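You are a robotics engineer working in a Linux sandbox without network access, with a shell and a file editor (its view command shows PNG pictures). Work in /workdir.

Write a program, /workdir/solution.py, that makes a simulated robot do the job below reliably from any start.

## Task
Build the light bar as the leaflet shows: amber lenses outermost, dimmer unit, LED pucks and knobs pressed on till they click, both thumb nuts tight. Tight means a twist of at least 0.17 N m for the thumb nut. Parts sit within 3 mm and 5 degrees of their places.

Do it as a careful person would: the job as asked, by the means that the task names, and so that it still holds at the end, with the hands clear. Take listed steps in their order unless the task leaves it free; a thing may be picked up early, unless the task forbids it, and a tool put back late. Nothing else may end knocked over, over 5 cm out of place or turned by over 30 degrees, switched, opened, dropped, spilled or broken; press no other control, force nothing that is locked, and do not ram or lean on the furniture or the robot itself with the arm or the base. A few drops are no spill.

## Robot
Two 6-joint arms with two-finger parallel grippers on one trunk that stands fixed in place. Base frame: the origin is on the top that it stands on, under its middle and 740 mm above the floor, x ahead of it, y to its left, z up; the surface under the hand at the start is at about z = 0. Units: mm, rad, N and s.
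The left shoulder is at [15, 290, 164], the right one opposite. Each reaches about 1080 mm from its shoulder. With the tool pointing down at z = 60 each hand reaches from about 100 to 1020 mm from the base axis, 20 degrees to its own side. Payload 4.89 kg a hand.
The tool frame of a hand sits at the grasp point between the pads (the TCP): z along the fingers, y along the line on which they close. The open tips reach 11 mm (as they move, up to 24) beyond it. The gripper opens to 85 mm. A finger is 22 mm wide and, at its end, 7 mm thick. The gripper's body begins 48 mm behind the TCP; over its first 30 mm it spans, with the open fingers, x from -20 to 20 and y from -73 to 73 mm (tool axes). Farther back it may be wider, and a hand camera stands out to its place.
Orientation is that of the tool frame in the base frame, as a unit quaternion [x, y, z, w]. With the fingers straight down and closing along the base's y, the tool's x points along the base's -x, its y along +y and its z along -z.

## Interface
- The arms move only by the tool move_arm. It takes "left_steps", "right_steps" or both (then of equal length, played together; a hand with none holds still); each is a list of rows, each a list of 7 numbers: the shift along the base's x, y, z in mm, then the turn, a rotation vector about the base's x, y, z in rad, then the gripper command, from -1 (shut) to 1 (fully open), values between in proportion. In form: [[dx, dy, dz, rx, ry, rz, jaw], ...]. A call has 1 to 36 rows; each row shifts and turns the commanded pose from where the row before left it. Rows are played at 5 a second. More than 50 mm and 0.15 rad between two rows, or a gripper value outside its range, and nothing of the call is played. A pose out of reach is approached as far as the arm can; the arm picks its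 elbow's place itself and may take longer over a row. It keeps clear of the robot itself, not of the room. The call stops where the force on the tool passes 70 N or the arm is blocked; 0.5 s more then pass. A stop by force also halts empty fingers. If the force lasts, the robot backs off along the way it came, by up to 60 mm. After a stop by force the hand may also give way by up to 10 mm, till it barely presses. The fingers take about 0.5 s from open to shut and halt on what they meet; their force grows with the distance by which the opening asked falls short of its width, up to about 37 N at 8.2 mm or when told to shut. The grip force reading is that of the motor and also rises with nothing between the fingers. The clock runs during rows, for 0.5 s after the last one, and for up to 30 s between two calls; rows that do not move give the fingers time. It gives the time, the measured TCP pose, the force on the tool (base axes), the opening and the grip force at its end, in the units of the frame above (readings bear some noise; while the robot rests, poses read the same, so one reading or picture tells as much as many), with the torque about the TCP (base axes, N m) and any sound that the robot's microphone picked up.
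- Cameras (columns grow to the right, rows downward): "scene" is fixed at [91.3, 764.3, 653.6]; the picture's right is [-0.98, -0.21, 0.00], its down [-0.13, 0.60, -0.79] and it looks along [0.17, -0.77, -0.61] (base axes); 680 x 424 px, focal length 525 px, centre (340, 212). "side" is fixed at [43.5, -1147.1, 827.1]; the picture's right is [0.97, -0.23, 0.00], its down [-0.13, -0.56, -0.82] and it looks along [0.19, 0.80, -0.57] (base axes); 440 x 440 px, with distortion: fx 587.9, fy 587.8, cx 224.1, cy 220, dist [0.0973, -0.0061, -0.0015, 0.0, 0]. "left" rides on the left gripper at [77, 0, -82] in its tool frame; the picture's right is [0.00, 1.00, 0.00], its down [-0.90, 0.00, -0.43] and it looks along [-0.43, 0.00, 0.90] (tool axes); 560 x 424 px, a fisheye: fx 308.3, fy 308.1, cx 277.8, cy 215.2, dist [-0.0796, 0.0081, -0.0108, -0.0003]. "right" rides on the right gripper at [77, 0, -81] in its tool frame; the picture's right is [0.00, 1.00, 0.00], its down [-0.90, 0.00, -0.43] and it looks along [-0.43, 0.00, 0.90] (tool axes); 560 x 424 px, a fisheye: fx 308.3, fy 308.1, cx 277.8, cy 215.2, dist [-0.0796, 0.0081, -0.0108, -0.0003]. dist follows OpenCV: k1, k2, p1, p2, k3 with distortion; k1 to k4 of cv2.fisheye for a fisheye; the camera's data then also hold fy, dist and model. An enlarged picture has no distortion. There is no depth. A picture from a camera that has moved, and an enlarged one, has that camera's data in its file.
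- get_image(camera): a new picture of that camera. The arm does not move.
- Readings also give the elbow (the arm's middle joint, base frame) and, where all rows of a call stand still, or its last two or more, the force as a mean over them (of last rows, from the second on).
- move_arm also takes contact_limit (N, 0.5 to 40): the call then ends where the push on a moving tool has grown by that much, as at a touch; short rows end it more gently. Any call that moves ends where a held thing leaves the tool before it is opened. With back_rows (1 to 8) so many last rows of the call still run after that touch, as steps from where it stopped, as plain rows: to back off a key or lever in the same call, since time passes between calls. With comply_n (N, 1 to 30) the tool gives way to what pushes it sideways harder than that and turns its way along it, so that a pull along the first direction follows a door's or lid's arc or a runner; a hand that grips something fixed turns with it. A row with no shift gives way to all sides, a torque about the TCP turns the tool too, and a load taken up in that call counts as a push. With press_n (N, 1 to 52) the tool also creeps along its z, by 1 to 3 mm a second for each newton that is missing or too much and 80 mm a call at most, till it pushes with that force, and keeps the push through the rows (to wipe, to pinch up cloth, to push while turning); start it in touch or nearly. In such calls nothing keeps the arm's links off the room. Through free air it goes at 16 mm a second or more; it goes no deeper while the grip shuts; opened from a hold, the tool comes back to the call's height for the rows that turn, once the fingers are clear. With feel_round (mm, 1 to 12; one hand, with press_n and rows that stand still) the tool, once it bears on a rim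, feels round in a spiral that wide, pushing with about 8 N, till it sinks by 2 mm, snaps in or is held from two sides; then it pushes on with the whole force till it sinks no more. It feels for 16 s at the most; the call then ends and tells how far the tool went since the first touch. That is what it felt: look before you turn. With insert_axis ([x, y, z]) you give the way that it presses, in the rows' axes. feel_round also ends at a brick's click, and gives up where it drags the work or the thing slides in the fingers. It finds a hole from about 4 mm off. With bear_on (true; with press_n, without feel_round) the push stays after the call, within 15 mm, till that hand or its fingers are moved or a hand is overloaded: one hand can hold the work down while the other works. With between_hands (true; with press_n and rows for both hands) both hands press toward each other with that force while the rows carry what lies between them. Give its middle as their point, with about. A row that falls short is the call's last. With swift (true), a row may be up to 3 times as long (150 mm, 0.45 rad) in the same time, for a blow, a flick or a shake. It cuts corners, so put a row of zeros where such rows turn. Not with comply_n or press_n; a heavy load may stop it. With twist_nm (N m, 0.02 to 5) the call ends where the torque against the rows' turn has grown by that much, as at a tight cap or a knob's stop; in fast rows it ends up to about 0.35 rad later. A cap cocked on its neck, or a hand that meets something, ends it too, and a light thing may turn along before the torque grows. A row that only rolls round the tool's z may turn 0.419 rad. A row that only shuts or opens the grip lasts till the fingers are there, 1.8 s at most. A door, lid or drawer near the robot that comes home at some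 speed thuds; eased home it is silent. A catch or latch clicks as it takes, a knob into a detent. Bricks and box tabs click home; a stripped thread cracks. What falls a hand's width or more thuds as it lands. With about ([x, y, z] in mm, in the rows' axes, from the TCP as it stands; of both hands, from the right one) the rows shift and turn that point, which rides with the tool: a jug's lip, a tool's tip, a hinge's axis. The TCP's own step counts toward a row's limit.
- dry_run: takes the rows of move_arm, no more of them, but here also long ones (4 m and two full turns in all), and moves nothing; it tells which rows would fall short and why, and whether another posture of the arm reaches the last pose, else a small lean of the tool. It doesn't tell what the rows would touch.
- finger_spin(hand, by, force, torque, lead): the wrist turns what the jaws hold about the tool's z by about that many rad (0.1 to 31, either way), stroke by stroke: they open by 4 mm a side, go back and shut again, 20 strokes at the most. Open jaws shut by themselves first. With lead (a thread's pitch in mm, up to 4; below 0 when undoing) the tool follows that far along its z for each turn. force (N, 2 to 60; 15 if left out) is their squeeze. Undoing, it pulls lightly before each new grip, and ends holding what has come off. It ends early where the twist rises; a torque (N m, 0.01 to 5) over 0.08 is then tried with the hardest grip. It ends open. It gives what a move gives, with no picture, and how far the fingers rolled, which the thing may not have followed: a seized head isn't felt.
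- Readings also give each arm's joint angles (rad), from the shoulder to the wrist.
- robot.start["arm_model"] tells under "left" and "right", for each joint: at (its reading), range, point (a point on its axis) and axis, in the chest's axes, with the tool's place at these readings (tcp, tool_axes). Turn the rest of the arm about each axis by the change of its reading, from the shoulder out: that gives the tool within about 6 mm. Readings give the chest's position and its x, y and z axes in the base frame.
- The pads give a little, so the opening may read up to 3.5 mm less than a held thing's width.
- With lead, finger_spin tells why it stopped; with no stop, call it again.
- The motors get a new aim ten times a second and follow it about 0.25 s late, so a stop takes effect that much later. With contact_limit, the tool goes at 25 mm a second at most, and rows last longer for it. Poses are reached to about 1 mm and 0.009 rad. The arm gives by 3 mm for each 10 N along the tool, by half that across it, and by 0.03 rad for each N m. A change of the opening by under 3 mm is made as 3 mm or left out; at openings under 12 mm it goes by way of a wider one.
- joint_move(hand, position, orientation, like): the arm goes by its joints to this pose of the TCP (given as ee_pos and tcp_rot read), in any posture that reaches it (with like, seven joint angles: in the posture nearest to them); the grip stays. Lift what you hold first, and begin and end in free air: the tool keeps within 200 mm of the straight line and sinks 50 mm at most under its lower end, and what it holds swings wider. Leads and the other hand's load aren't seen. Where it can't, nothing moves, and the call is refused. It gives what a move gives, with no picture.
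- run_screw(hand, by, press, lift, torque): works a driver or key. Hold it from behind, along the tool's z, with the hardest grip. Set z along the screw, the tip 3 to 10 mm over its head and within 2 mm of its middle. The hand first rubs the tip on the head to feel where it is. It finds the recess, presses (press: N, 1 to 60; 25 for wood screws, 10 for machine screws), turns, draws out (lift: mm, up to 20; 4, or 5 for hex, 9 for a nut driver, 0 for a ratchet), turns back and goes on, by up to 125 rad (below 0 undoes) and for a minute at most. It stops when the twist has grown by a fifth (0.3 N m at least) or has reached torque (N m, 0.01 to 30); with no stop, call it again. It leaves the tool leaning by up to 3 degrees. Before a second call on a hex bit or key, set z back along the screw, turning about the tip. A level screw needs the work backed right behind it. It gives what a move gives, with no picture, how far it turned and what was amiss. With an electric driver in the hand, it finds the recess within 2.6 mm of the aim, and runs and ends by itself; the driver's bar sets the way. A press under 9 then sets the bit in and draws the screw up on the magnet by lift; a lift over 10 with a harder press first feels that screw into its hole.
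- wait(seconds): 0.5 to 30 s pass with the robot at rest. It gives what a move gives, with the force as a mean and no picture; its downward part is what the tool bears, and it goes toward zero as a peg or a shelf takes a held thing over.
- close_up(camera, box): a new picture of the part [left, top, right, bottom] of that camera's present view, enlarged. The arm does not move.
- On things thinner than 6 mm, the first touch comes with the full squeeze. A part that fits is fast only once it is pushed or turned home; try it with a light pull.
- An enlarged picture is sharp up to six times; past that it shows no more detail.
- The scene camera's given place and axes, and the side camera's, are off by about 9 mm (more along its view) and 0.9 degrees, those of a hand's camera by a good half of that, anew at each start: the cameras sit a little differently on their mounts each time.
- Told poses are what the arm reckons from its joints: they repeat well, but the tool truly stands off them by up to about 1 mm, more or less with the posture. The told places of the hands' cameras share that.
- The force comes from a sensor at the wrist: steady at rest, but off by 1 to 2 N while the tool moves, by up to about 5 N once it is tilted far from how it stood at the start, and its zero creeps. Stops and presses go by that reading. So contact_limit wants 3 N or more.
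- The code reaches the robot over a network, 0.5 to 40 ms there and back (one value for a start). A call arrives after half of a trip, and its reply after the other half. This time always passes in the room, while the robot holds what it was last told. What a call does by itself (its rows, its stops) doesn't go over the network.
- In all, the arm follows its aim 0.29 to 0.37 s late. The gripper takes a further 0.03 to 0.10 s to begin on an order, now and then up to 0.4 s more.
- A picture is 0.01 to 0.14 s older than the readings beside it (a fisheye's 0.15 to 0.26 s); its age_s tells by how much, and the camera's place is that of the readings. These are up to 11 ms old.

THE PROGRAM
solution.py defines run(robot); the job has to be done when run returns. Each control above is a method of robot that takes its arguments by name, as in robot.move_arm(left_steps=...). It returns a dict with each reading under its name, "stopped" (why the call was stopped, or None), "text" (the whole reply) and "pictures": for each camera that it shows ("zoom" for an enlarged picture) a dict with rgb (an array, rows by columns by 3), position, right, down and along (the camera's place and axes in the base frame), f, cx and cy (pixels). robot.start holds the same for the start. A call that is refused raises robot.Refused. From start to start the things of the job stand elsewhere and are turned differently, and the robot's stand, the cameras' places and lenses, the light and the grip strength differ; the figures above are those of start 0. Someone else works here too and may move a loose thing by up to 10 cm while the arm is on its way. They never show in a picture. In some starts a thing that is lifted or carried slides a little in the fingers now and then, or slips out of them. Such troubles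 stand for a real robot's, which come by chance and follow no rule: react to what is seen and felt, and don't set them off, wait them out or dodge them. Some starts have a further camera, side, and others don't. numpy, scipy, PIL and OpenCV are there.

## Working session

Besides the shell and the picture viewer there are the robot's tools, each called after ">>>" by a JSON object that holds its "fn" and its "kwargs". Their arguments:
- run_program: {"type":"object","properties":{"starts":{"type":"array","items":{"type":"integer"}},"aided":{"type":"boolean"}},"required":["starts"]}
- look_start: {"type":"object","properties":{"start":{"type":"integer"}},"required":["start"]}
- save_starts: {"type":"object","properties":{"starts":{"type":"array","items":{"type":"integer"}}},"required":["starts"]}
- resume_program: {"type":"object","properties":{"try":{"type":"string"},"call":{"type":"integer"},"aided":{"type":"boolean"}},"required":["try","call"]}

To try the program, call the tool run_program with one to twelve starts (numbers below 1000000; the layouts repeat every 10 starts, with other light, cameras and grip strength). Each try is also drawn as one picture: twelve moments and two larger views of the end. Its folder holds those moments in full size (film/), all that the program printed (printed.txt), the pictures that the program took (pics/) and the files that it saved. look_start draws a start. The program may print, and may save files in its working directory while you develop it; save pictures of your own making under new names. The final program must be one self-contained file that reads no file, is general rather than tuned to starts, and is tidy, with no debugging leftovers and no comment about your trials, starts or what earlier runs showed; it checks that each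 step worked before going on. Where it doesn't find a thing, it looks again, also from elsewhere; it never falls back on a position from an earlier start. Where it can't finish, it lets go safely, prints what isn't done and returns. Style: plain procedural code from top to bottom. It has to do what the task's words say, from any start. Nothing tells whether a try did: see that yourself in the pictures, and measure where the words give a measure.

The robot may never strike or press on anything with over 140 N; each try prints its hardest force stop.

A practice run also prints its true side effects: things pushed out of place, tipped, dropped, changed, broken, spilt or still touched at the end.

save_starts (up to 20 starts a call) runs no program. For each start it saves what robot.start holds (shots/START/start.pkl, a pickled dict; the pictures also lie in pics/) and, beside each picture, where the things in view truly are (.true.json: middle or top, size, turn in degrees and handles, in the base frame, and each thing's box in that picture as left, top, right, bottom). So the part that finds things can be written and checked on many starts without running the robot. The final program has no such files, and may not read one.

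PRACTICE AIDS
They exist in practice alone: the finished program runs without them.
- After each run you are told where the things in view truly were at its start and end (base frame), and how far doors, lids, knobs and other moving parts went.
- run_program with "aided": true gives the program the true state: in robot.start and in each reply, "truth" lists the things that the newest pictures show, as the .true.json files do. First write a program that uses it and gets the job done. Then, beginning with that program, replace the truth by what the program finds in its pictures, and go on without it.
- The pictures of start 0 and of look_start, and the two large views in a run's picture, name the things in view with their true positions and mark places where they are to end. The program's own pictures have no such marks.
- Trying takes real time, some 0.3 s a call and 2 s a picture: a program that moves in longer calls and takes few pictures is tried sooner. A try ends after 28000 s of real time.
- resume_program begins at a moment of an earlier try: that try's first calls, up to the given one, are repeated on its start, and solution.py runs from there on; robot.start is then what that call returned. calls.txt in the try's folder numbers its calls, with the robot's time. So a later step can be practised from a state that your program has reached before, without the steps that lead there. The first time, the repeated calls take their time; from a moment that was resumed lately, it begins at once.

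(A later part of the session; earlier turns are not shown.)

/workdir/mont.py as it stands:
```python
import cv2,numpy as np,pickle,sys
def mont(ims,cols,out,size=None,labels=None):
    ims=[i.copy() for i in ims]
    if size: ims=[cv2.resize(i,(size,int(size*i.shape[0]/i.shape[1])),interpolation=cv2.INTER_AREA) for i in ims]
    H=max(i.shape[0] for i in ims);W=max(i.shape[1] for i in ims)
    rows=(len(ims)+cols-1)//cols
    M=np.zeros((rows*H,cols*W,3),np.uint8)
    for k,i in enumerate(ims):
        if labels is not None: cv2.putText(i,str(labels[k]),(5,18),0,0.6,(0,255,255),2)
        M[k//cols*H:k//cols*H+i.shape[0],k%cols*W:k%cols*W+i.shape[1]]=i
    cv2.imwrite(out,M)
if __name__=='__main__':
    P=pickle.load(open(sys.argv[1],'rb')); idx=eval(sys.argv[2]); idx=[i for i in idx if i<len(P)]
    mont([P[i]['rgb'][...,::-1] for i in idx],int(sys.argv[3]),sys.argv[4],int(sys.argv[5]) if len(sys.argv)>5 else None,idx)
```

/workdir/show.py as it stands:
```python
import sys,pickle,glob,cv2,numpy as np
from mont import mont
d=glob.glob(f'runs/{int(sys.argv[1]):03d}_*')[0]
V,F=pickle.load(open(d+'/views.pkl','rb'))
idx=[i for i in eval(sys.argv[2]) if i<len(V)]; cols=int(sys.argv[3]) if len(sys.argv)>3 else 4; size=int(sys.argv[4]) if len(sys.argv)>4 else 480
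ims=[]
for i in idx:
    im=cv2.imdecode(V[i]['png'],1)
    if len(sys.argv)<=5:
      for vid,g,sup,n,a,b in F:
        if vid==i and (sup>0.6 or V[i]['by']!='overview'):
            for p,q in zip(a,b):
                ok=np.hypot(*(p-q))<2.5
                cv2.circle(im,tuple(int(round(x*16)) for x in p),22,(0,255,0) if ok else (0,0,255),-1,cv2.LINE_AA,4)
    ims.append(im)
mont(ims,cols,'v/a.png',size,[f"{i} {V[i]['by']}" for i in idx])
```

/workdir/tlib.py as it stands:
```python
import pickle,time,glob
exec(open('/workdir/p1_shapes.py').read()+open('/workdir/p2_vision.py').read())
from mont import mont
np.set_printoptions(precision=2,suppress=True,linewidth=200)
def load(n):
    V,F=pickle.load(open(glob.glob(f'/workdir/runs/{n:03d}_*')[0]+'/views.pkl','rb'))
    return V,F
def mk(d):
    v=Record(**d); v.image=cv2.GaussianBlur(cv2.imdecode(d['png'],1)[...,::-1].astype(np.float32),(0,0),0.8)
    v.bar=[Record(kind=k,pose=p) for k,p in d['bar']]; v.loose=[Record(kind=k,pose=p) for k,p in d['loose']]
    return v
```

View /workdir/runs/015_start1/film.png

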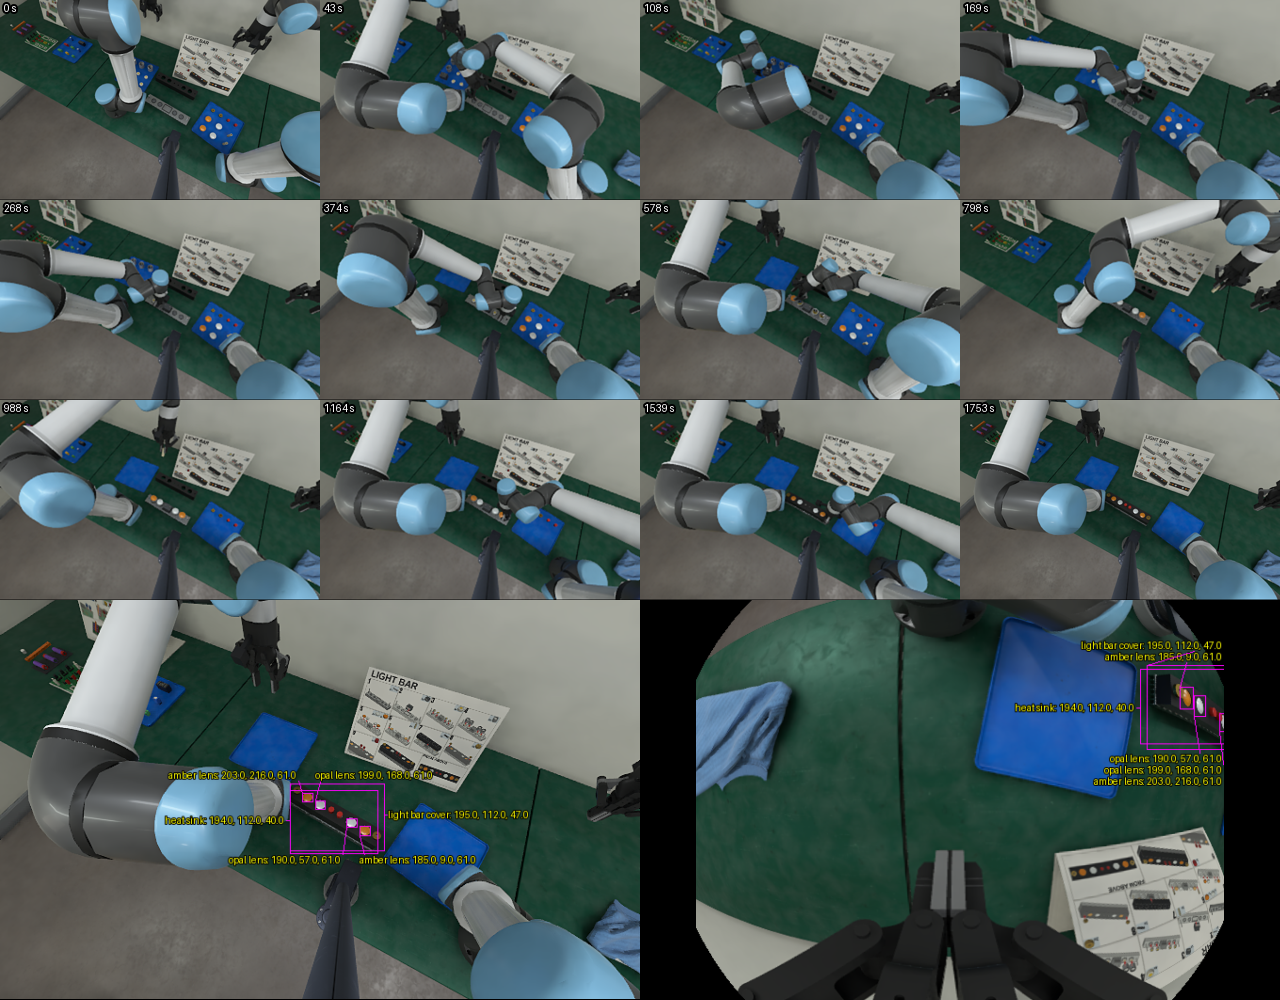

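```bash
cd /workdir && f=runs/015_start1/printed.txt; sed -n '/> install  dimmer/,/< install/p' $f | sed 's/head pan, tilt: \[[^]]*\]|\?//' | grep -v "wait *$" | cut -c1-240; f=runs/015_start2/printed.txt; sed -n '/> install  LED puck@104/,/< install/p' $f | cut -c1-240
```

```text
> install  dimmer unit@0.0 #50 real43
  > pick  dimmer unit[283.93, 504.61, 4.4, 94.16, 0.0] dimmer unit@0.0 #50 real43
    > plan_grasp  dimmer unit[283.93, 504.61, 4.4, 94.16, 0.0] dimmer unit@0.0 #50 real43
      #51 t101.0 move r 12  [339.8, -399.6, 340.1] F [0.0, -0.2, 0.5] T [0.03, 0.01, 0.01] w 85.2 
      > plan_placing  left dimmer unit [0.0, 0.0, 36.75, -0.0, 180.0] [197.75, 114.63, 24.0, 84.52, 0.0] #53 real46
      < plan_placing 3.14 
    < plan_grasp (left,0.00,0.00) 
    #55 t105.3 move l 18  [283.8, 504.9, 132.5] F [-0.2, 0.1, 0.7] T [-0.03, -0.04, 0.0] w 48.4 
    #56 t108.5 move l 12 {'contact_limit': 6} [283.8, 505.0, 80.9] F [-0.8, -0.6, 2.3] T [0.06, -0.04, 0.0] w 48.4 stopped in row 12 (left hand): contact
    #57 t110.1 move l 5  [283.8, 505.2, 122.8] F [0.1, 0.0, 0.0] T [-0.02, 0.02, -0.01] w 48.4 
  < pick False 
  > survey  #57 real49
    #58 t114.4 move l 18  [370.2, 399.3, 349.9] F [0.1, 0.1, -0.8] T [-0.02, 0.04, -0.01] w 85.2 
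    #61 t118.5 move l 12  [369.3, 130.1, 349.3] F [0.7, 0.0, -0.7] T [0.01, 0.14, 0.0] w 85.2 
    #64 t122.7 move l 12  [339.1, 399.6, 339.5] F [0.8, -0.3, -0.6] T [0.05, 0.14, 0.0] w 85.2 
    #65 t124.5 move r 6  [370.3, -399.5, 350.3] F [-0.7, -0.3, 0.1] T [0.02, -0.07, 0.02] w 85.2 
    #68 t128.7 move r 12  [370.2, -129.9, 350.0] F [-0.2, -0.6, 0.6] T [0.07, -0.02, 0.01] w 85.2 
  < survey None ([('cover', [382.4, 133.7, 0.0]), ('refle', [435.0, 368.7, 4.4]), ('refle', [431.6, 513.6, 4.4]), ('refle', [359.6, 510.3, 4.4]), ('refle', [430.8, 441.5, 4.4]), ('dimme', [313.9, 500.9, 4.4]), ('LED p', [357.1, 430.3, 4.4])
  > pick  dimmer unit[313.94, 500.93, 4.4, 95.54, 0.0] dimmer unit@0.0 #70 real71
    > plan_grasp  dimmer unit[313.94, 500.93, 4.4, 95.54, 0.0] dimmer unit@0.0 #70 real71
      #71 t148.8 move r 12  [339.3, -399.7, 340.4] F [-0.4, -0.1, 0.5] T [0.02, -0.04, 0.01] w 85.2 
      > plan_placing  left dimmer unit [0.0, 0.0, 34.66, -90.0, 180.0] [197.75, 114.63, 24.0, 84.52, 0.0] #72 real74
      < plan_placing -0.00 
    < plan_grasp (left,-1.57,0.00) 
    #74 t151.9 move l 12  [314.1, 501.5, 128.8] F [-0.1, -0.2, 0.4] T [0.01, -0.01, 0.01] w 62.4 
    #75 t154.9 move l 12 {'contact_limit': 6} [313.7, 501.2, 73.1] F [0.0, 0.1, 0.3] T [-0.01, 0.0, 0.01] w 62.4 
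    > look_at_part  left dimmer unit[313.94, 500.93, 4.4, 95.54, 0.0] #75 real76
      fit v19 dimmer unit 1 sup 1.00/96 [-0.04 -0.45 -0.17] [-0.19 -0.04  0.08] res 0.08
      fit v19 dimmer unit 1 sup 0.52/96 [ 0.33 -0.21 -0.13] [ 0.06 -0.01  0.06] res 0.04
    < look_at_part True 
    #78 t159.8 move l 15 {'contact_limit': 4} [313.8, 501.5, 38.3] F [-0.4, -0.2, 0.5] T [0.01, -0.04, 0.02] w 62.4 
    err done [ 0.2   0.65 -0.59] [ 3.7   6.19 -0.04] F [-0.4, -0.2, 0.5]
    #79 t161.2 move l 3  [313.8, 501.5, 38.5] F [-0.1, -0.2, 0.7] T [0.03, 0.0, 0.01] w 50.1 
    #80 t163.3 move l 7  [313.2, 500.8, 128.8] F [0.2, 0.2, -0.7] T [-0.04, 0.04, -0.01] w 50.1 
  < pick True 
  > lower_onto_seat  dimmer unit@0.0 #80 real79
    > hover_by_seat  dimmer unit@0.0 #80 real79
      > plan_placing  left dimmer unit [0.13, -0.7, 34.27, -90.0, 179.74] [197.75, 114.63, 24.0, 84.52, 0.0] #80 real79
      < plan_placing -0.00 
      #82 t167.6 move l 18  [222.5, 112.5, 129.0] F [0.2, 0.2, -0.4] T [-0.03, 0.05, 0.02] w 50.1 
      > look_at_bar  left [197.75, 114.63, 24.0] #82 real80
        fit v20 heat sink 3 sup 1.00/378 [-0.49 -0.01  0.01] [ 0.02  0.1  -0.08] res 0.11
      < look_at_bar v20 [197.26, 114.62, 0.01, 84.44, 0.0]
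    < hover_by_seat -0.00 
    #85 t169.6 move l 1  [197.4, 115.6, 128.6] F [-0.2, 0.2, -0.6] T [-0.02, 0.0, 0.01] w 50.1 
    #86 t172.6 move l 12 {'contact_limit': 6} [197.5, 115.2, 71.5] F [-0.1, 0.0, 0.0] T [-0.01, 0.0, 0.02] w 50.1 
    > look_at_held  #86 real82
      fit v21 dimmer unit 1 sup 0.81/84 [ 0.12  0.21 -0.28] [-0.02 -0.28  0.03] res 0.07
      fit v21 dimmer unit 1 sup 0.62/84 [-0.06 -0.57  0.74] [ 0.03 -0.13  0.02] res 0.07
      fit v21 dimmer unit 1 sup 0.80/70 [-2.41  0.04  2.77] [0.02 4.06 0.04] res 0.06
      fit v21 dimmer unit 1 sup 0.77/84 [ 0.15  0.23 -0.32] [ 0.13 -0.29  0.13] res 0.07
      fit v21 dimmer unit 1 sup 0.56/84 [ 0.47 -0.31 -0.02] [ 0.05 -0.96  0.08] res 0.05
      fit v21 dimmer unit 1 sup 0.54/76 [ 3.46 -0.47 -0.78] [-0.02  0.2   0.03] res 0.06
    < look_at_held True (array([-0.1 , -0.5 , 34.54]), array([0.51, 0.14]))
    #89 t175.2 move l 2 {'contact_limit': 6} [197.6, 115.1, 66.7] F [0.0, 0.0, -0.2] T [-0.02, -0.02, 0.0] w 50.1 
    err done [0.09 0.09 0.14] [-0.85  1.32 -0.5 ] F [0.0, 0.0, -0.2]
    #90 t178.2 move l 15 {'contact_limit': 10} [197.9, 114.7, 59.8] F [-0.2, -0.7, 1.6] T [0.06, -0.11, 0.02] w 50.1 stopped in row 13 (left hand): contact
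    err STOP [ 0.39 -0.31  7.24] [-0.95 -0.68 -0.51] F [-0.2, -0.7, 1.6]
  < lower_onto_seat True 
  #91 t179.7 move l 3  [197.6, 115.0, 59.6] F [-0.5, -0.3, 0.0] T [0.02, -0.06, 0.0] w 62.0 
  #92 t181.5 move l 6  [197.4, 115.1, 123.1] F [0.2, -0.2, -0.2] T [0.02, 0.03, 0.0] w 62.0 
  > inspect  left dimmer unit@0.0 #92 real86
    > look_at_bar  left [197.26, 114.62, 45.26] #92 real86
      fit v22 heat sink 4 sup 1.00/362 [0.08 0.16 0.  ] [-0.17 -0.25 -0.04] res 0.17
    < look_at_bar v22 [197.33, 114.78, 0.0, 84.4, 0.0]
    fit v22 dimmer unit 1 sup 1.00/96 [ 0.16 -0.2  -0.59] [-0.1  -0.08  0.03] res 0.06
  < inspect (dimmer unit[197.55, 114.92, 25.66, 84.44, 0.13],True) 
  > press_home  left dimmer unit@0.0 #94 real87
    #96 t187.0 move l 18  [197.4, 114.9, 123.3] F [-0.1, 0.1, -0.1] T [-0.02, -0.01, 0.02] w 14.0 
    #97 t188.8 move l 6 {'contact_limit': 6} [197.6, 115.1, 94.4] F [-0.4, -0.5, 0.5] T [0.07, -0.06, 0.0] w 14.0 
    #98 t191.5 move l 12 {'contact_limit': 4} [197.3, 115.0, 87.5] F [-0.3, -0.1, 0.4] T [-0.01, -0.03, 0.02] w 14.0 stopped in row 11 (left hand): contact
    err STOP [-0.03  0.22  4.5 ] [-1.48 -1.34 -4.21] F [-0.3, -0.1, 0.4]
    #99 t194.5 move l 12 {'press_n': 34} [198.0, 114.6, 86.2] F [-6.4, 4.0, 34.4] T [0.19, 0.15, 0.03] w 10.4 heard: snap
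    #100 t195.9 move l 4  [197.7, 115.0, 86.4] F [-0.3, -0.1, 0.4] T [0.0, -0.05, 0.01] w 14.4 stopped in row 3 (left hand): the held thing left the tool; the commanded pose is now the measured one
    #101 t197.6 move l 5  [197.7, 115.1, 122.9] F [-0.1, -0.3, -0.2] T [0.04, -0.01, 0.02] w 14.4 
  < press_home True 
< install True 
> install  LED puck@104.0 #90 real62
  > pick  LED puck[196.67, 252.76, 4.4, 90.0, 0.0] LED puck@104.0 #90 real62
    > plan_grasp  LED puck[196.67, 252.76, 4.4, 90.0, 0.0] LED puck@104.0 #90 real62
      > plan_placing  left LED puck [-2.22, -0.0, 27.81, -165.12, 172.5] [191.6, 22.31, 24.21, 87.68, 0.0] #103 real63
      < plan_placing -0.26 
    < plan_grasp (left,-2.88,0.13) 
    #105 t152.8 move l 13  [197.0, 251.1, 123.3] F [-0.1, -0.1, -0.2] T [-0.01, -0.02, 0.0] w 38.0 
    #106 t156.7 move l 15 {'contact_limit': 6} [197.2, 251.4, 50.1] F [0.0, 0.3, 0.5] T [-0.07, -0.01, 0.01] w 38.0 
    > look_at_part  left LED puck[196.67, 252.76, 4.4, 90.0, 0.0] #106 real65
      fit v19 LED puck 1 sup 0.99/88 [ 0.53  0.01 -0.04] [-0.08 -0.22 -0.  ] res 0.14
    < look_at_part True 
    #109 t160.2 move l 8 {'contact_limit': 4} [196.3, 251.5, 32.8] F [0.2, 0.6, 0.3] T [-0.11, 0.02, 0.02] w 38.0 
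    err done [0.07 0.39 0.57] [ 4.07  4.81 -1.42] F [0.2, 0.6, 0.3]
    #110 t161.7 move l 3  [196.3, 251.6, 32.8] F [0.0, -0.1, 0.5] T [-0.02, 0.0, 0.01] w 25.6 
    #111 t163.8 move l 7  [196.2, 251.4, 123.8] F [0.1, 0.4, -0.9] T [-0.07, 0.01, 0.01] w 25.6 
  < pick True 
  > lower_onto_seat  LED puck@104.0 #111 real67
    > hover_by_seat  LED puck@104.0 #111 real67
      > plan_placing  left LED puck [-2.69, -0.1, 28.33, -165.22, 172.61] [191.6, 22.31, 24.21, 87.68, 0.0] #111 real67
      < plan_placing -0.26 
      #113 t167.0 move l 12  [190.4, -3.4, 124.4] F [0.1, 0.0, -0.3] T [-0.03, 0.01, 0.01] w 25.6 
      > look_at_bar  left [191.6, 22.31, 24.21] #113 real69
        fit v20 heat sink 6 sup 0.99/176 [-0.01 -0.01  0.07] [-0.   -0.29 -0.02] res 0.20
      < look_at_bar v20 [187.35, -81.62, 0.07, 87.67, 0.0]
    < hover_by_seat -0.26 
    #116 t169.1 move l 1  [191.3, 21.2, 123.5] F [-0.2, -0.1, 0.0] T [0.0, -0.04, 0.0] w 25.6 
    #117 t172.6 move l 12 {'contact_limit': 6} [191.5, 21.7, 66.6] F [-0.2, 0.2, -0.3] T [-0.03, -0.03, 0.0] w 0.0 stopped in row 12 (left hand): the held thing left the tool; the commanded pose is now the measured one
  < lower_onto_seat False 
  #118 t174.5 move l 6  [190.7, 21.8, 124.4] F [-0.2, 0.3, -0.5] T [-0.05, -0.04, 0.0] w 0.0 
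  > inspect  left LED puck@104.0 #118 real72
    > look_at_bar  left [191.58, 22.3, 31.07] #118 real72
      fit v21 heat sink 7 sup 0.19/226 [-0.41  0.93  0.74] [ 0.29  0.65 -1.59] res 0.56
      fit v21 heat sink 7 sup 0.88/226 [6.4  0.44 0.05] [ 0.1  -0.03 -1.36] res 0.24
    < look_at_bar v21 [191.28, -81.04, 0.05, 86.31, 0.0]
    fit v21 LED puck 1 sup 1.00/88 [-0.15 -0.15 -0.42] [-0.2  -0.23 -0.  ] res 0.06
  < inspect (LED puck[198.12, 22.58, 25.38, 86.3, 0.3],True) 
  > press_home  left LED puck@104.0 #120 real73
    #122 t177.8 move l 6  [197.9, 22.9, 123.9] F [-0.6, 0.3, -0.3] T [-0.06, -0.1, 0.0] w 0.0 
    #123 t180.9 move l 12 {'contact_limit': 6} [198.0, 22.6, 66.6] F [-0.2, 0.3, 0.4] T [-0.05, -0.05, 0.01] w 0.0 
    #124 t183.0 move l 12 {'contact_limit': 4} [198.0, 23.3, 61.5] F [0.3, 0.1, 0.7] T [-0.03, 0.01, 0.01] w 0.0 stopped in row 8 (left hand): contact
    err STOP [0.02 0.56 6.46] [ 2.92  2.74 -4.84] F [0.3, 0.1, 0.7]
    #125 t186.2 move l 12 {'press_n': 34} [197.9, 23.5, 60.3] F [-5.6, 7.7, 34.5] T [0.15, 0.12, 0.14] w 0.0 heard: snap
    #126 t187.7 move l 4  [197.7, 23.6, 66.5] F [0.5, 0.5, -0.5] T [-0.07, 0.06, 0.0] w 0.0 
    #127 t189.6 move l 6  [197.7, 23.6, 122.9] F [0.4, 0.0, -0.8] T [-0.01, 0.05, 0.0] w 0.0 
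  < press_home True 
< install True 
```

```bash
cd /workdir && sed -i 's/^d=glob.glob.*/import os\nd=glob.glob(f"runs\/{int(sys.argv[1].split(":")[0]):03d}_start"+(sys.argv[1].split(":")+["*"])[1])[0]/' show.py && cat >> tlib.py <<'EOF'

def load(n,s='*'):
    return pickle.load(open(glob.glob(f'/workdir/runs/{n:03d}_start{s}')[0]+'/views.pkl','rb'))
EOF
python3 show.py 15:2 "[19,20,21,46,54,70]" 3 620; sed -n 112,120p runs/015_start2/calls.txt | cut -c1-200; ls runs/015_start2/film
```

```text
112 163.9 s dry_run
113 167.0 s move_arm
114 168.0 s wait
115 168.1 s close_up
116 169.1 s move_arm
117 172.6 s move_arm
118 174.5 s move_arm
119 175.6 s wait
120 175.6 s close_up
00_0s.png
01_44s.png
02_82s.png
03_135s.png
04_195s.png
05_273s.png
06_424s.png
07_581s.png
08_756s.png
09_946s.png
10_1147s.png
11_1304s.png
```

View /workdir/v/a.png

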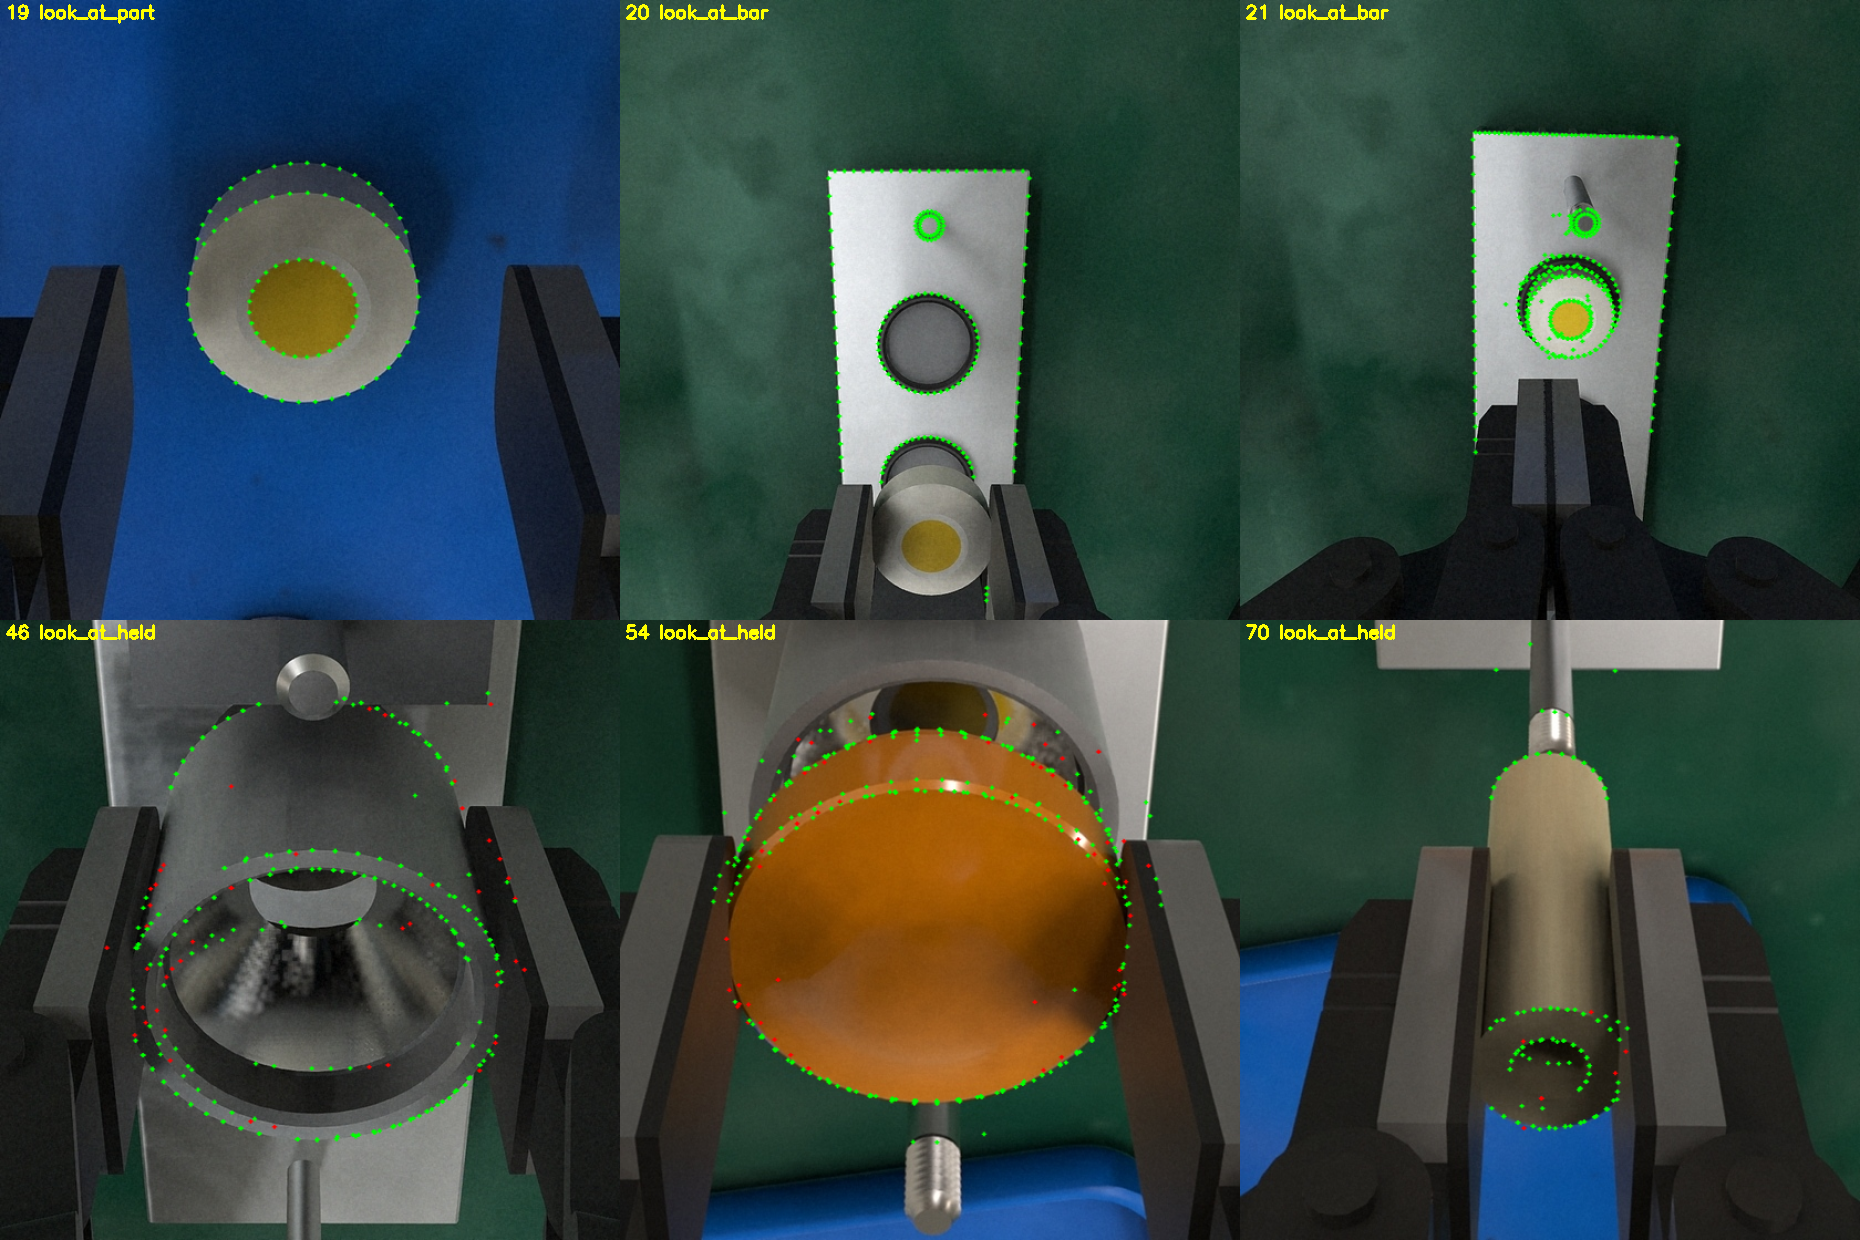

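```bash
cd /workdir && f=runs/015_start1/printed.txt; c() { sed 's/head pan, tilt: \[[^]]*\]|\?//' | grep -v "wait *$" | cut -c1-220; }; sed -n '/> install  amber lens@104/,/< install/p' $f | c | sed -n '/< plan_grasp/,$p'; grep fing $f | c; sed -n '/> install  spacer sleeve@141/,/> set_down/p' $f | c | tail -22;  python3 show.py 15:1 "[55,57,59,76,78,124,133,136,148]" 3 620
```

```text
    < plan_grasp (right,-0.26,0.39) 
    #391 t533.1 move r 13  [257.4, -145.2, 126.8] F [-0.2, -0.3, 0.1] T [0.08, -0.04, 0.0] w 50.1 
    #392 t536.8 move r 15 {'contact_limit': 6} [257.5, -145.2, 53.4] F [0.1, 0.3, -0.1] T [-0.01, -0.01, 0.01] w 50.1 
    > look_at_part  right amber lens[257.21, -150.32, 4.4, 90.0, 0.0] #392 real236
      fit v55 amber lens 1 sup 0.97/72 [ 0.02  0.02 -0.05] [ 0.04  0.02 -0.  ] res 0.08
      fit v55 amber lens 1 sup 0.17/71 [1.55 0.62 0.7 ] [-0.05 -0.03 -0.  ] res 0.39
    < look_at_part True 
    #395 t540.1 move r 7 {'contact_limit': 4} [257.8, -144.9, 37.3] F [0.0, 0.6, -0.2] T [-0.07, -0.03, 0.03] w 50.1 
    err done [-0.17  0.59  0.94] [ 3.63  0.92 -0.33] F [0.0, 0.6, -0.2]
    #396 t541.5 move r 3  [257.9, -144.8, 37.4] F [-0.3, 0.1, 3.0] T [-0.1, 0.01, 0.01] w 37.6 
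    #397 t543.6 move r 7  [257.5, -144.5, 128.4] F [-0.3, 0.3, -0.6] T [-0.04, -0.06, 0.01] w 37.6 
  < pick True 
  > lower_onto_seat  amber lens@104.0 #397 real239
    > hover_by_seat  amber lens@104.0 #397 real239
      > plan_placing  right amber lens [-7.73, -0.31, 32.55, -13.9, 157.69] [207.23, 217.35, 51.85, 84.52, 0.0] #397 real239
      < plan_placing -2.09 
      #408 t549.4 move r 24  [225.0, 196.2, 128.2] F [-1.6, -0.3, 0.4] T [-0.01, -0.18, -0.02] w 37.6 
      > look_at_bar  right [207.23, 217.35, 51.85] #408 real242
        fit v56 heat sink 14 sup 0.83/225 [0.68 0.96 0.22] [-0.25  0.36  0.05] res 0.23
      < look_at_bar v56 [198.06, 114.78, 0.22, 84.57, 0.0]
      fit v56 reflector cup 1 sup 0.95/41 [ 0.1  -0.07 -0.  ] [ 0. -0.  0.] res 0.11
    < hover_by_seat -2.09 
    #411 t551.5 move r 1  [211.5, 215.1, 128.6] F [-1.0, -0.7, 0.2] T [0.08, -0.09, -0.03] w 37.6 
    #412 t553.4 move r 6 {'contact_limit': 6} [211.8, 215.1, 100.1] F [-1.3, -0.2, 0.4] T [-0.02, -0.12, -0.02] w 37.6 
    > look_at_held  #412 real244
      fit v57 amber lens 1 sup 0.65/63 [-0.32  0.06 -2.61] [ 0.1  -5.57  0.  ] res 1.15
      fit v57 amber lens 1 sup 1.00/45 [-0.18  0.22  0.1 ] [-0.65 -9.18 -0.  ] res 0.48
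      fit v57 amber lens 1 sup 1.00/45 [ 0.92 -0.02 -0.02] [ 0.1  11.68 -0.  ] res 0.16
      fit v57 amber lens 1 sup 0.95/63 [ 0.05  0.16 -0.07] [ 0.07 -0.04 -0.  ] res 0.14
      fit v57 amber lens 1 sup 0.94/66 [ 0.08  0.16 -0.23] [  0.1 -12.   -0. ] res 0.15
      fit v57 amber lens 1 sup 0.37/68 [-1.38  0.67 -0.87] [-0.34 -9.38  0.  ] res 0.50
    < look_at_held True (array([-12.01,  -0.09,  29.42]), array([55.48,  0.73]))
    #415 t556.6 move r 6 {'contact_limit': 6} [218.9, 204.7, 89.2] F [-3.2, -1.1, 0.9] T [-0.07, -0.2, -0.3] w 37.6 
    err done [ 0.03 -0.09  0.91] [ 2.63 -3.83  3.59] F [-3.2, -1.1, 0.9]
    #416 t559.6 move r 16 {'contact_limit': 10} [218.9, 204.8, 82.3] F [-2.9, -0.5, 2.1] T [-0.06, -0.14, -0.24] w 37.6 stopped in row 13 (right hand): contact
    err STOP [0.03 0.01 9.01] [ 2.18 -0.64  4.09] F [-2.9, -0.5, 2.1]
    #417 t561.3 move r 5  [218.8, 204.7, 121.2] F [-2.4, -1.5, -0.2] T [0.07, -0.05, -0.26] w 37.6 
    > hover_by_seat  amber lens@104.0 #417 real248
      > plan_placing  right amber lens [-12.01, -0.09, 29.42, -8.12, 124.51] [207.99, 218.41, 52.72, 84.57, 0.0] #417 real248
      < plan_placing -2.09 
      #426 t563.4 move r 6  [228.3, 194.7, 121.6] F [-3.2, -0.9, 0.5] T [-0.05, -0.16, -0.27] w 37.6 
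      > look_at_bar  right [207.99, 218.41, 52.72] #426 real250
        fit v58 heat sink 14 sup 0.80/131 [-0.13 -0.34  0.01] [ 0.03 -0.11  0.02] res 0.21
      < look_at_bar v58 [197.96, 114.44, 0.01, 84.58, 0.0]
      fit v58 reflector cup None
    < hover_by_seat -2.09 
    #429 t565.4 move r 1  [218.4, 204.5, 121.5] F [-3.0, -1.3, 1.0] T [-0.04, -0.21, -0.29] w 37.6 
    #430 t567.3 move r 6 {'contact_limit': 6} [218.5, 204.8, 93.7] F [-3.2, -1.3, 0.4] T [0.0, -0.17, -0.28] w 37.6 
    > look_at_held  #430 real252
      fit v59 amber lens 1 sup 0.77/64 [-0.54 -0.47 -1.45] [ 0.04  1.64 -0.  ] res 0.49
      fit v59 amber lens 1 sup 0.49/72 [-1.33  0.46 -2.51] [-0.1   7.48  0.  ] res 0.90
      fit v59 amber lens 1 sup 0.68/69 [ 0.24  0.18 -0.34] [-0.09  2.96  0.  ] res 0.89
      fit v59 amber lens 1 sup 0.77/64 [-0.26  0.01 -1.45] [ 0.05  1.66 -0.  ] res 0.47
      fit v59 amber lens 1 sup 0.56/45 [-0.62  0.02 -2.61] [-0.04 -3.59 -0.  ] res 0.97
      fit v59 amber lens 1 sup 0.83/46 [-0.05  0.32 -1.89] [ 0.   -6.87  0.  ] res 0.49
    < look_at_held True (array([-10.61,  -0.46,  33.79]), array([38.35,  0.7 ]))
    #433 t570.1 move r 3 {'contact_limit': 6} [215.8, 208.5, 94.8] F [-1.7, -0.6, 0.0] T [0.03, -0.11, -0.1] w 37.6 
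    err done [-0.17  0.13  0.2 ] [-4.7   0.14 -0.94] F [-1.7, -0.6, 0.0]
    #434 t573.8 move r 16 {'contact_limit': 10} [215.7, 208.4, 86.5] F [-2.1, -0.9, 1.6] T [0.04, -0.13, -0.1] w 37.6 stopped in row 16 (right hand): contact
    err STOP [-0.27  0.03  6.9 ] [ 2.91  1.47 -1.22] F [-2.1, -0.9, 1.6]
  < lower_onto_seat True 
  #435 t575.2 move r 3  [215.7, 208.4, 86.5] F [-1.8, -0.8, 0.5] T [0.01, -0.12, -0.09] w 50.4 
  #436 t576.9 move r 5  [215.7, 208.4, 123.0] F [-2.3, -0.2, 0.4] T [-0.04, -0.18, -0.12] w 50.4 
  > inspect  right amber lens@104.0 #436 real257
    > look_at_bar  right [207.85, 218.07, 59.21] #436 real257
      fit v60 heat sink 15 sup 0.86/234 [-0.17  0.35  0.59] [-0.05 -0.17  0.02] res 0.33
    < look_at_bar v60 [197.83, 114.79, 0.59, 84.6, 0.0]
    fit v60 amber lens 1 sup 0.91/54 [-0.04  0.22  0.65] [ 0.11 -0.11  0.  ] res 0.19
  < inspect (amber lens[207.47, 218.41, 53.73, 84.6, 0.16],True) 
< install True 
    ['stopped', 'text', 'time', 'chest position', 'chest axes', 'head pan, tilt', 'fingers rolled', 'strokes', 'pictures']
    #1090 t1310.0 fing l 0 {'by': 31, 'force': 20, 'torque': 0.25, 'lead': 1.0} [211.0, 254.9, 99.2] F [-0.9, 0.3, 0.3] T [-0.06, -0.14, 0.03] w 34.5 fingers rolled: 15.603|strokes: 6
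    #1091 t1369.9 fing l 0 {'by': 31, 'force': 20, 'torque': 0.25, 'lead': 1.0} [209.4, 254.8, 96.2] F [-1.1, 0.1, 0.4] T [-0.04, -0.16, 0.01] w 34.1 fingers rolled: 15.708|strokes: 6
    #1092 t1413.6 fing l 0 {'by': 31, 'force': 20, 'torque': 0.25, 'lead': 1.0} [208.0, 255.1, 94.1] F [-0.9, 0.4, -0.1] T [-0.08, -0.15, 0.01] w 34.5 fingers rolled: 6.667|strokes: 5|stopped: the twist at the wrist rose
    #1093 t1445.2 fing l 0 {'by': 31, 'force': 20, 'torque': 0.25, 'lead': 1.0} [207.9, 255.3, 93.7] F [-1.3, 0.4, 0.0] T [-0.07, -0.21, -0.01] w 34.1 fingers rolled: 2.478|strokes: 5|stopped: the twist at the wrist rose
    #1118 t1539.3 fing r 0 {'by': 31, 'force': 20, 'torque': 0.25, 'lead': 1.0} [183.1, -26.0, 99.1] F [0.1, 0.2, -1.1] T [-0.03, 0.0, 0.0] w 34.5 fingers rolled: 18.85|strokes: 7
    #1119 t1598.3 fing r 0 {'by': 31, 'force': 20, 'torque': 0.25, 'lead': 1.0} [184.1, -27.3, 95.0] F [-0.1, 0.0, -0.9] T [0.0, -0.03, 0.01] w 34.5 fingers rolled: 15.708|strokes: 6
    #1120 t1642.2 fing r 0 {'by': 31, 'force': 20, 'torque': 0.25, 'lead': 1.0} [182.6, -28.4, 93.6] F [0.1, 0.3, -1.7] T [-0.04, 0.02, 0.02] w 35.2 fingers rolled: 5.341|strokes: 6|stopped: the twist at the wrist rose t
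    #1121 t1654.1 fing r 0 {'by': 31, 'force': 20, 'torque': 0.25, 'lead': 1.0} [182.4, -28.8, 93.6] F [0.0, 0.4, -0.3] T [-0.07, 0.01, 0.01] w 34.1 fingers rolled: 0.0|strokes: 2|stopped: the twist at the wrist rose to 
      #556 t681.4 move r 22  [340.6, -400.0, 339.9] F [-0.1, 0.4, -0.3] T [-0.07, 0.03, 0.04] w 50.4 
      > plan_placing  left spacer sleeve [-26.87, 0.0, 42.07, -110.75, 135.0] [210.61, 254.96, 24.22, 84.66, 0.0] #637 real315
      < plan_placing None 
    < plan_grasp (right,-0.52,0.13) 
    #640 t686.6 move r 12  [213.8, -293.0, 143.7] F [-0.2, -0.3, 0.0] T [0.03, -0.02, 0.0] w 26.4 
    #641 t689.8 move r 13 {'contact_limit': 6} [213.6, -293.4, 83.2] F [0.1, 0.5, -0.3] T [-0.06, 0.0, 0.02] w 26.4 
    > look_at_part  right spacer sleeve[212.67, -294.36, 4.4, 90.0, 0.0] #641 real317
      fit v73 spacer sleeve 1 sup 0.99/67 [0.15 0.07 0.16] [-0.02 -0.1  -0.  ] res 0.09
      fit v73 spacer sleeve 1 sup 0.18/62 [-0.42  0.42  0.39] [-0.03  0.16  0.  ] res 0.55
    < look_at_part True 
    #644 t694.2 move r 13 {'contact_limit': 4} [213.9, -293.4, 53.8] F [-0.4, 0.3, -0.3] T [-0.05, -0.06, 0.04] w 26.4 
    err done [ 0.56 -0.06  0.01] [0.96 1.41 1.92] F [-0.4, 0.3, -0.3]
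    #645 t695.7 move r 3  [213.9, -293.4, 53.9] F [-0.2, 0.3, 0.1] T [-0.04, -0.04, 0.02] w 13.3 
    #646 t697.7 move r 7  [213.5, -293.3, 144.3] F [-0.4, 0.3, -0.3] T [-0.05, -0.06, 0.0] w 13.3 
  < pick True 
  > lower_onto_seat  spacer sleeve@141.0 #646 real320
    > hover_by_seat  spacer sleeve@141.0 #646 real320
      > plan_placing  right spacer sleeve [-4.75, 0.44, 49.14, -29.67, 172.51] [210.61, 254.96, 24.22, 84.66, 0.0] #646 real320
      < plan_placing None 
    < hover_by_seat None 
  < lower_onto_seat False 
  > set_down  #649 real321
```

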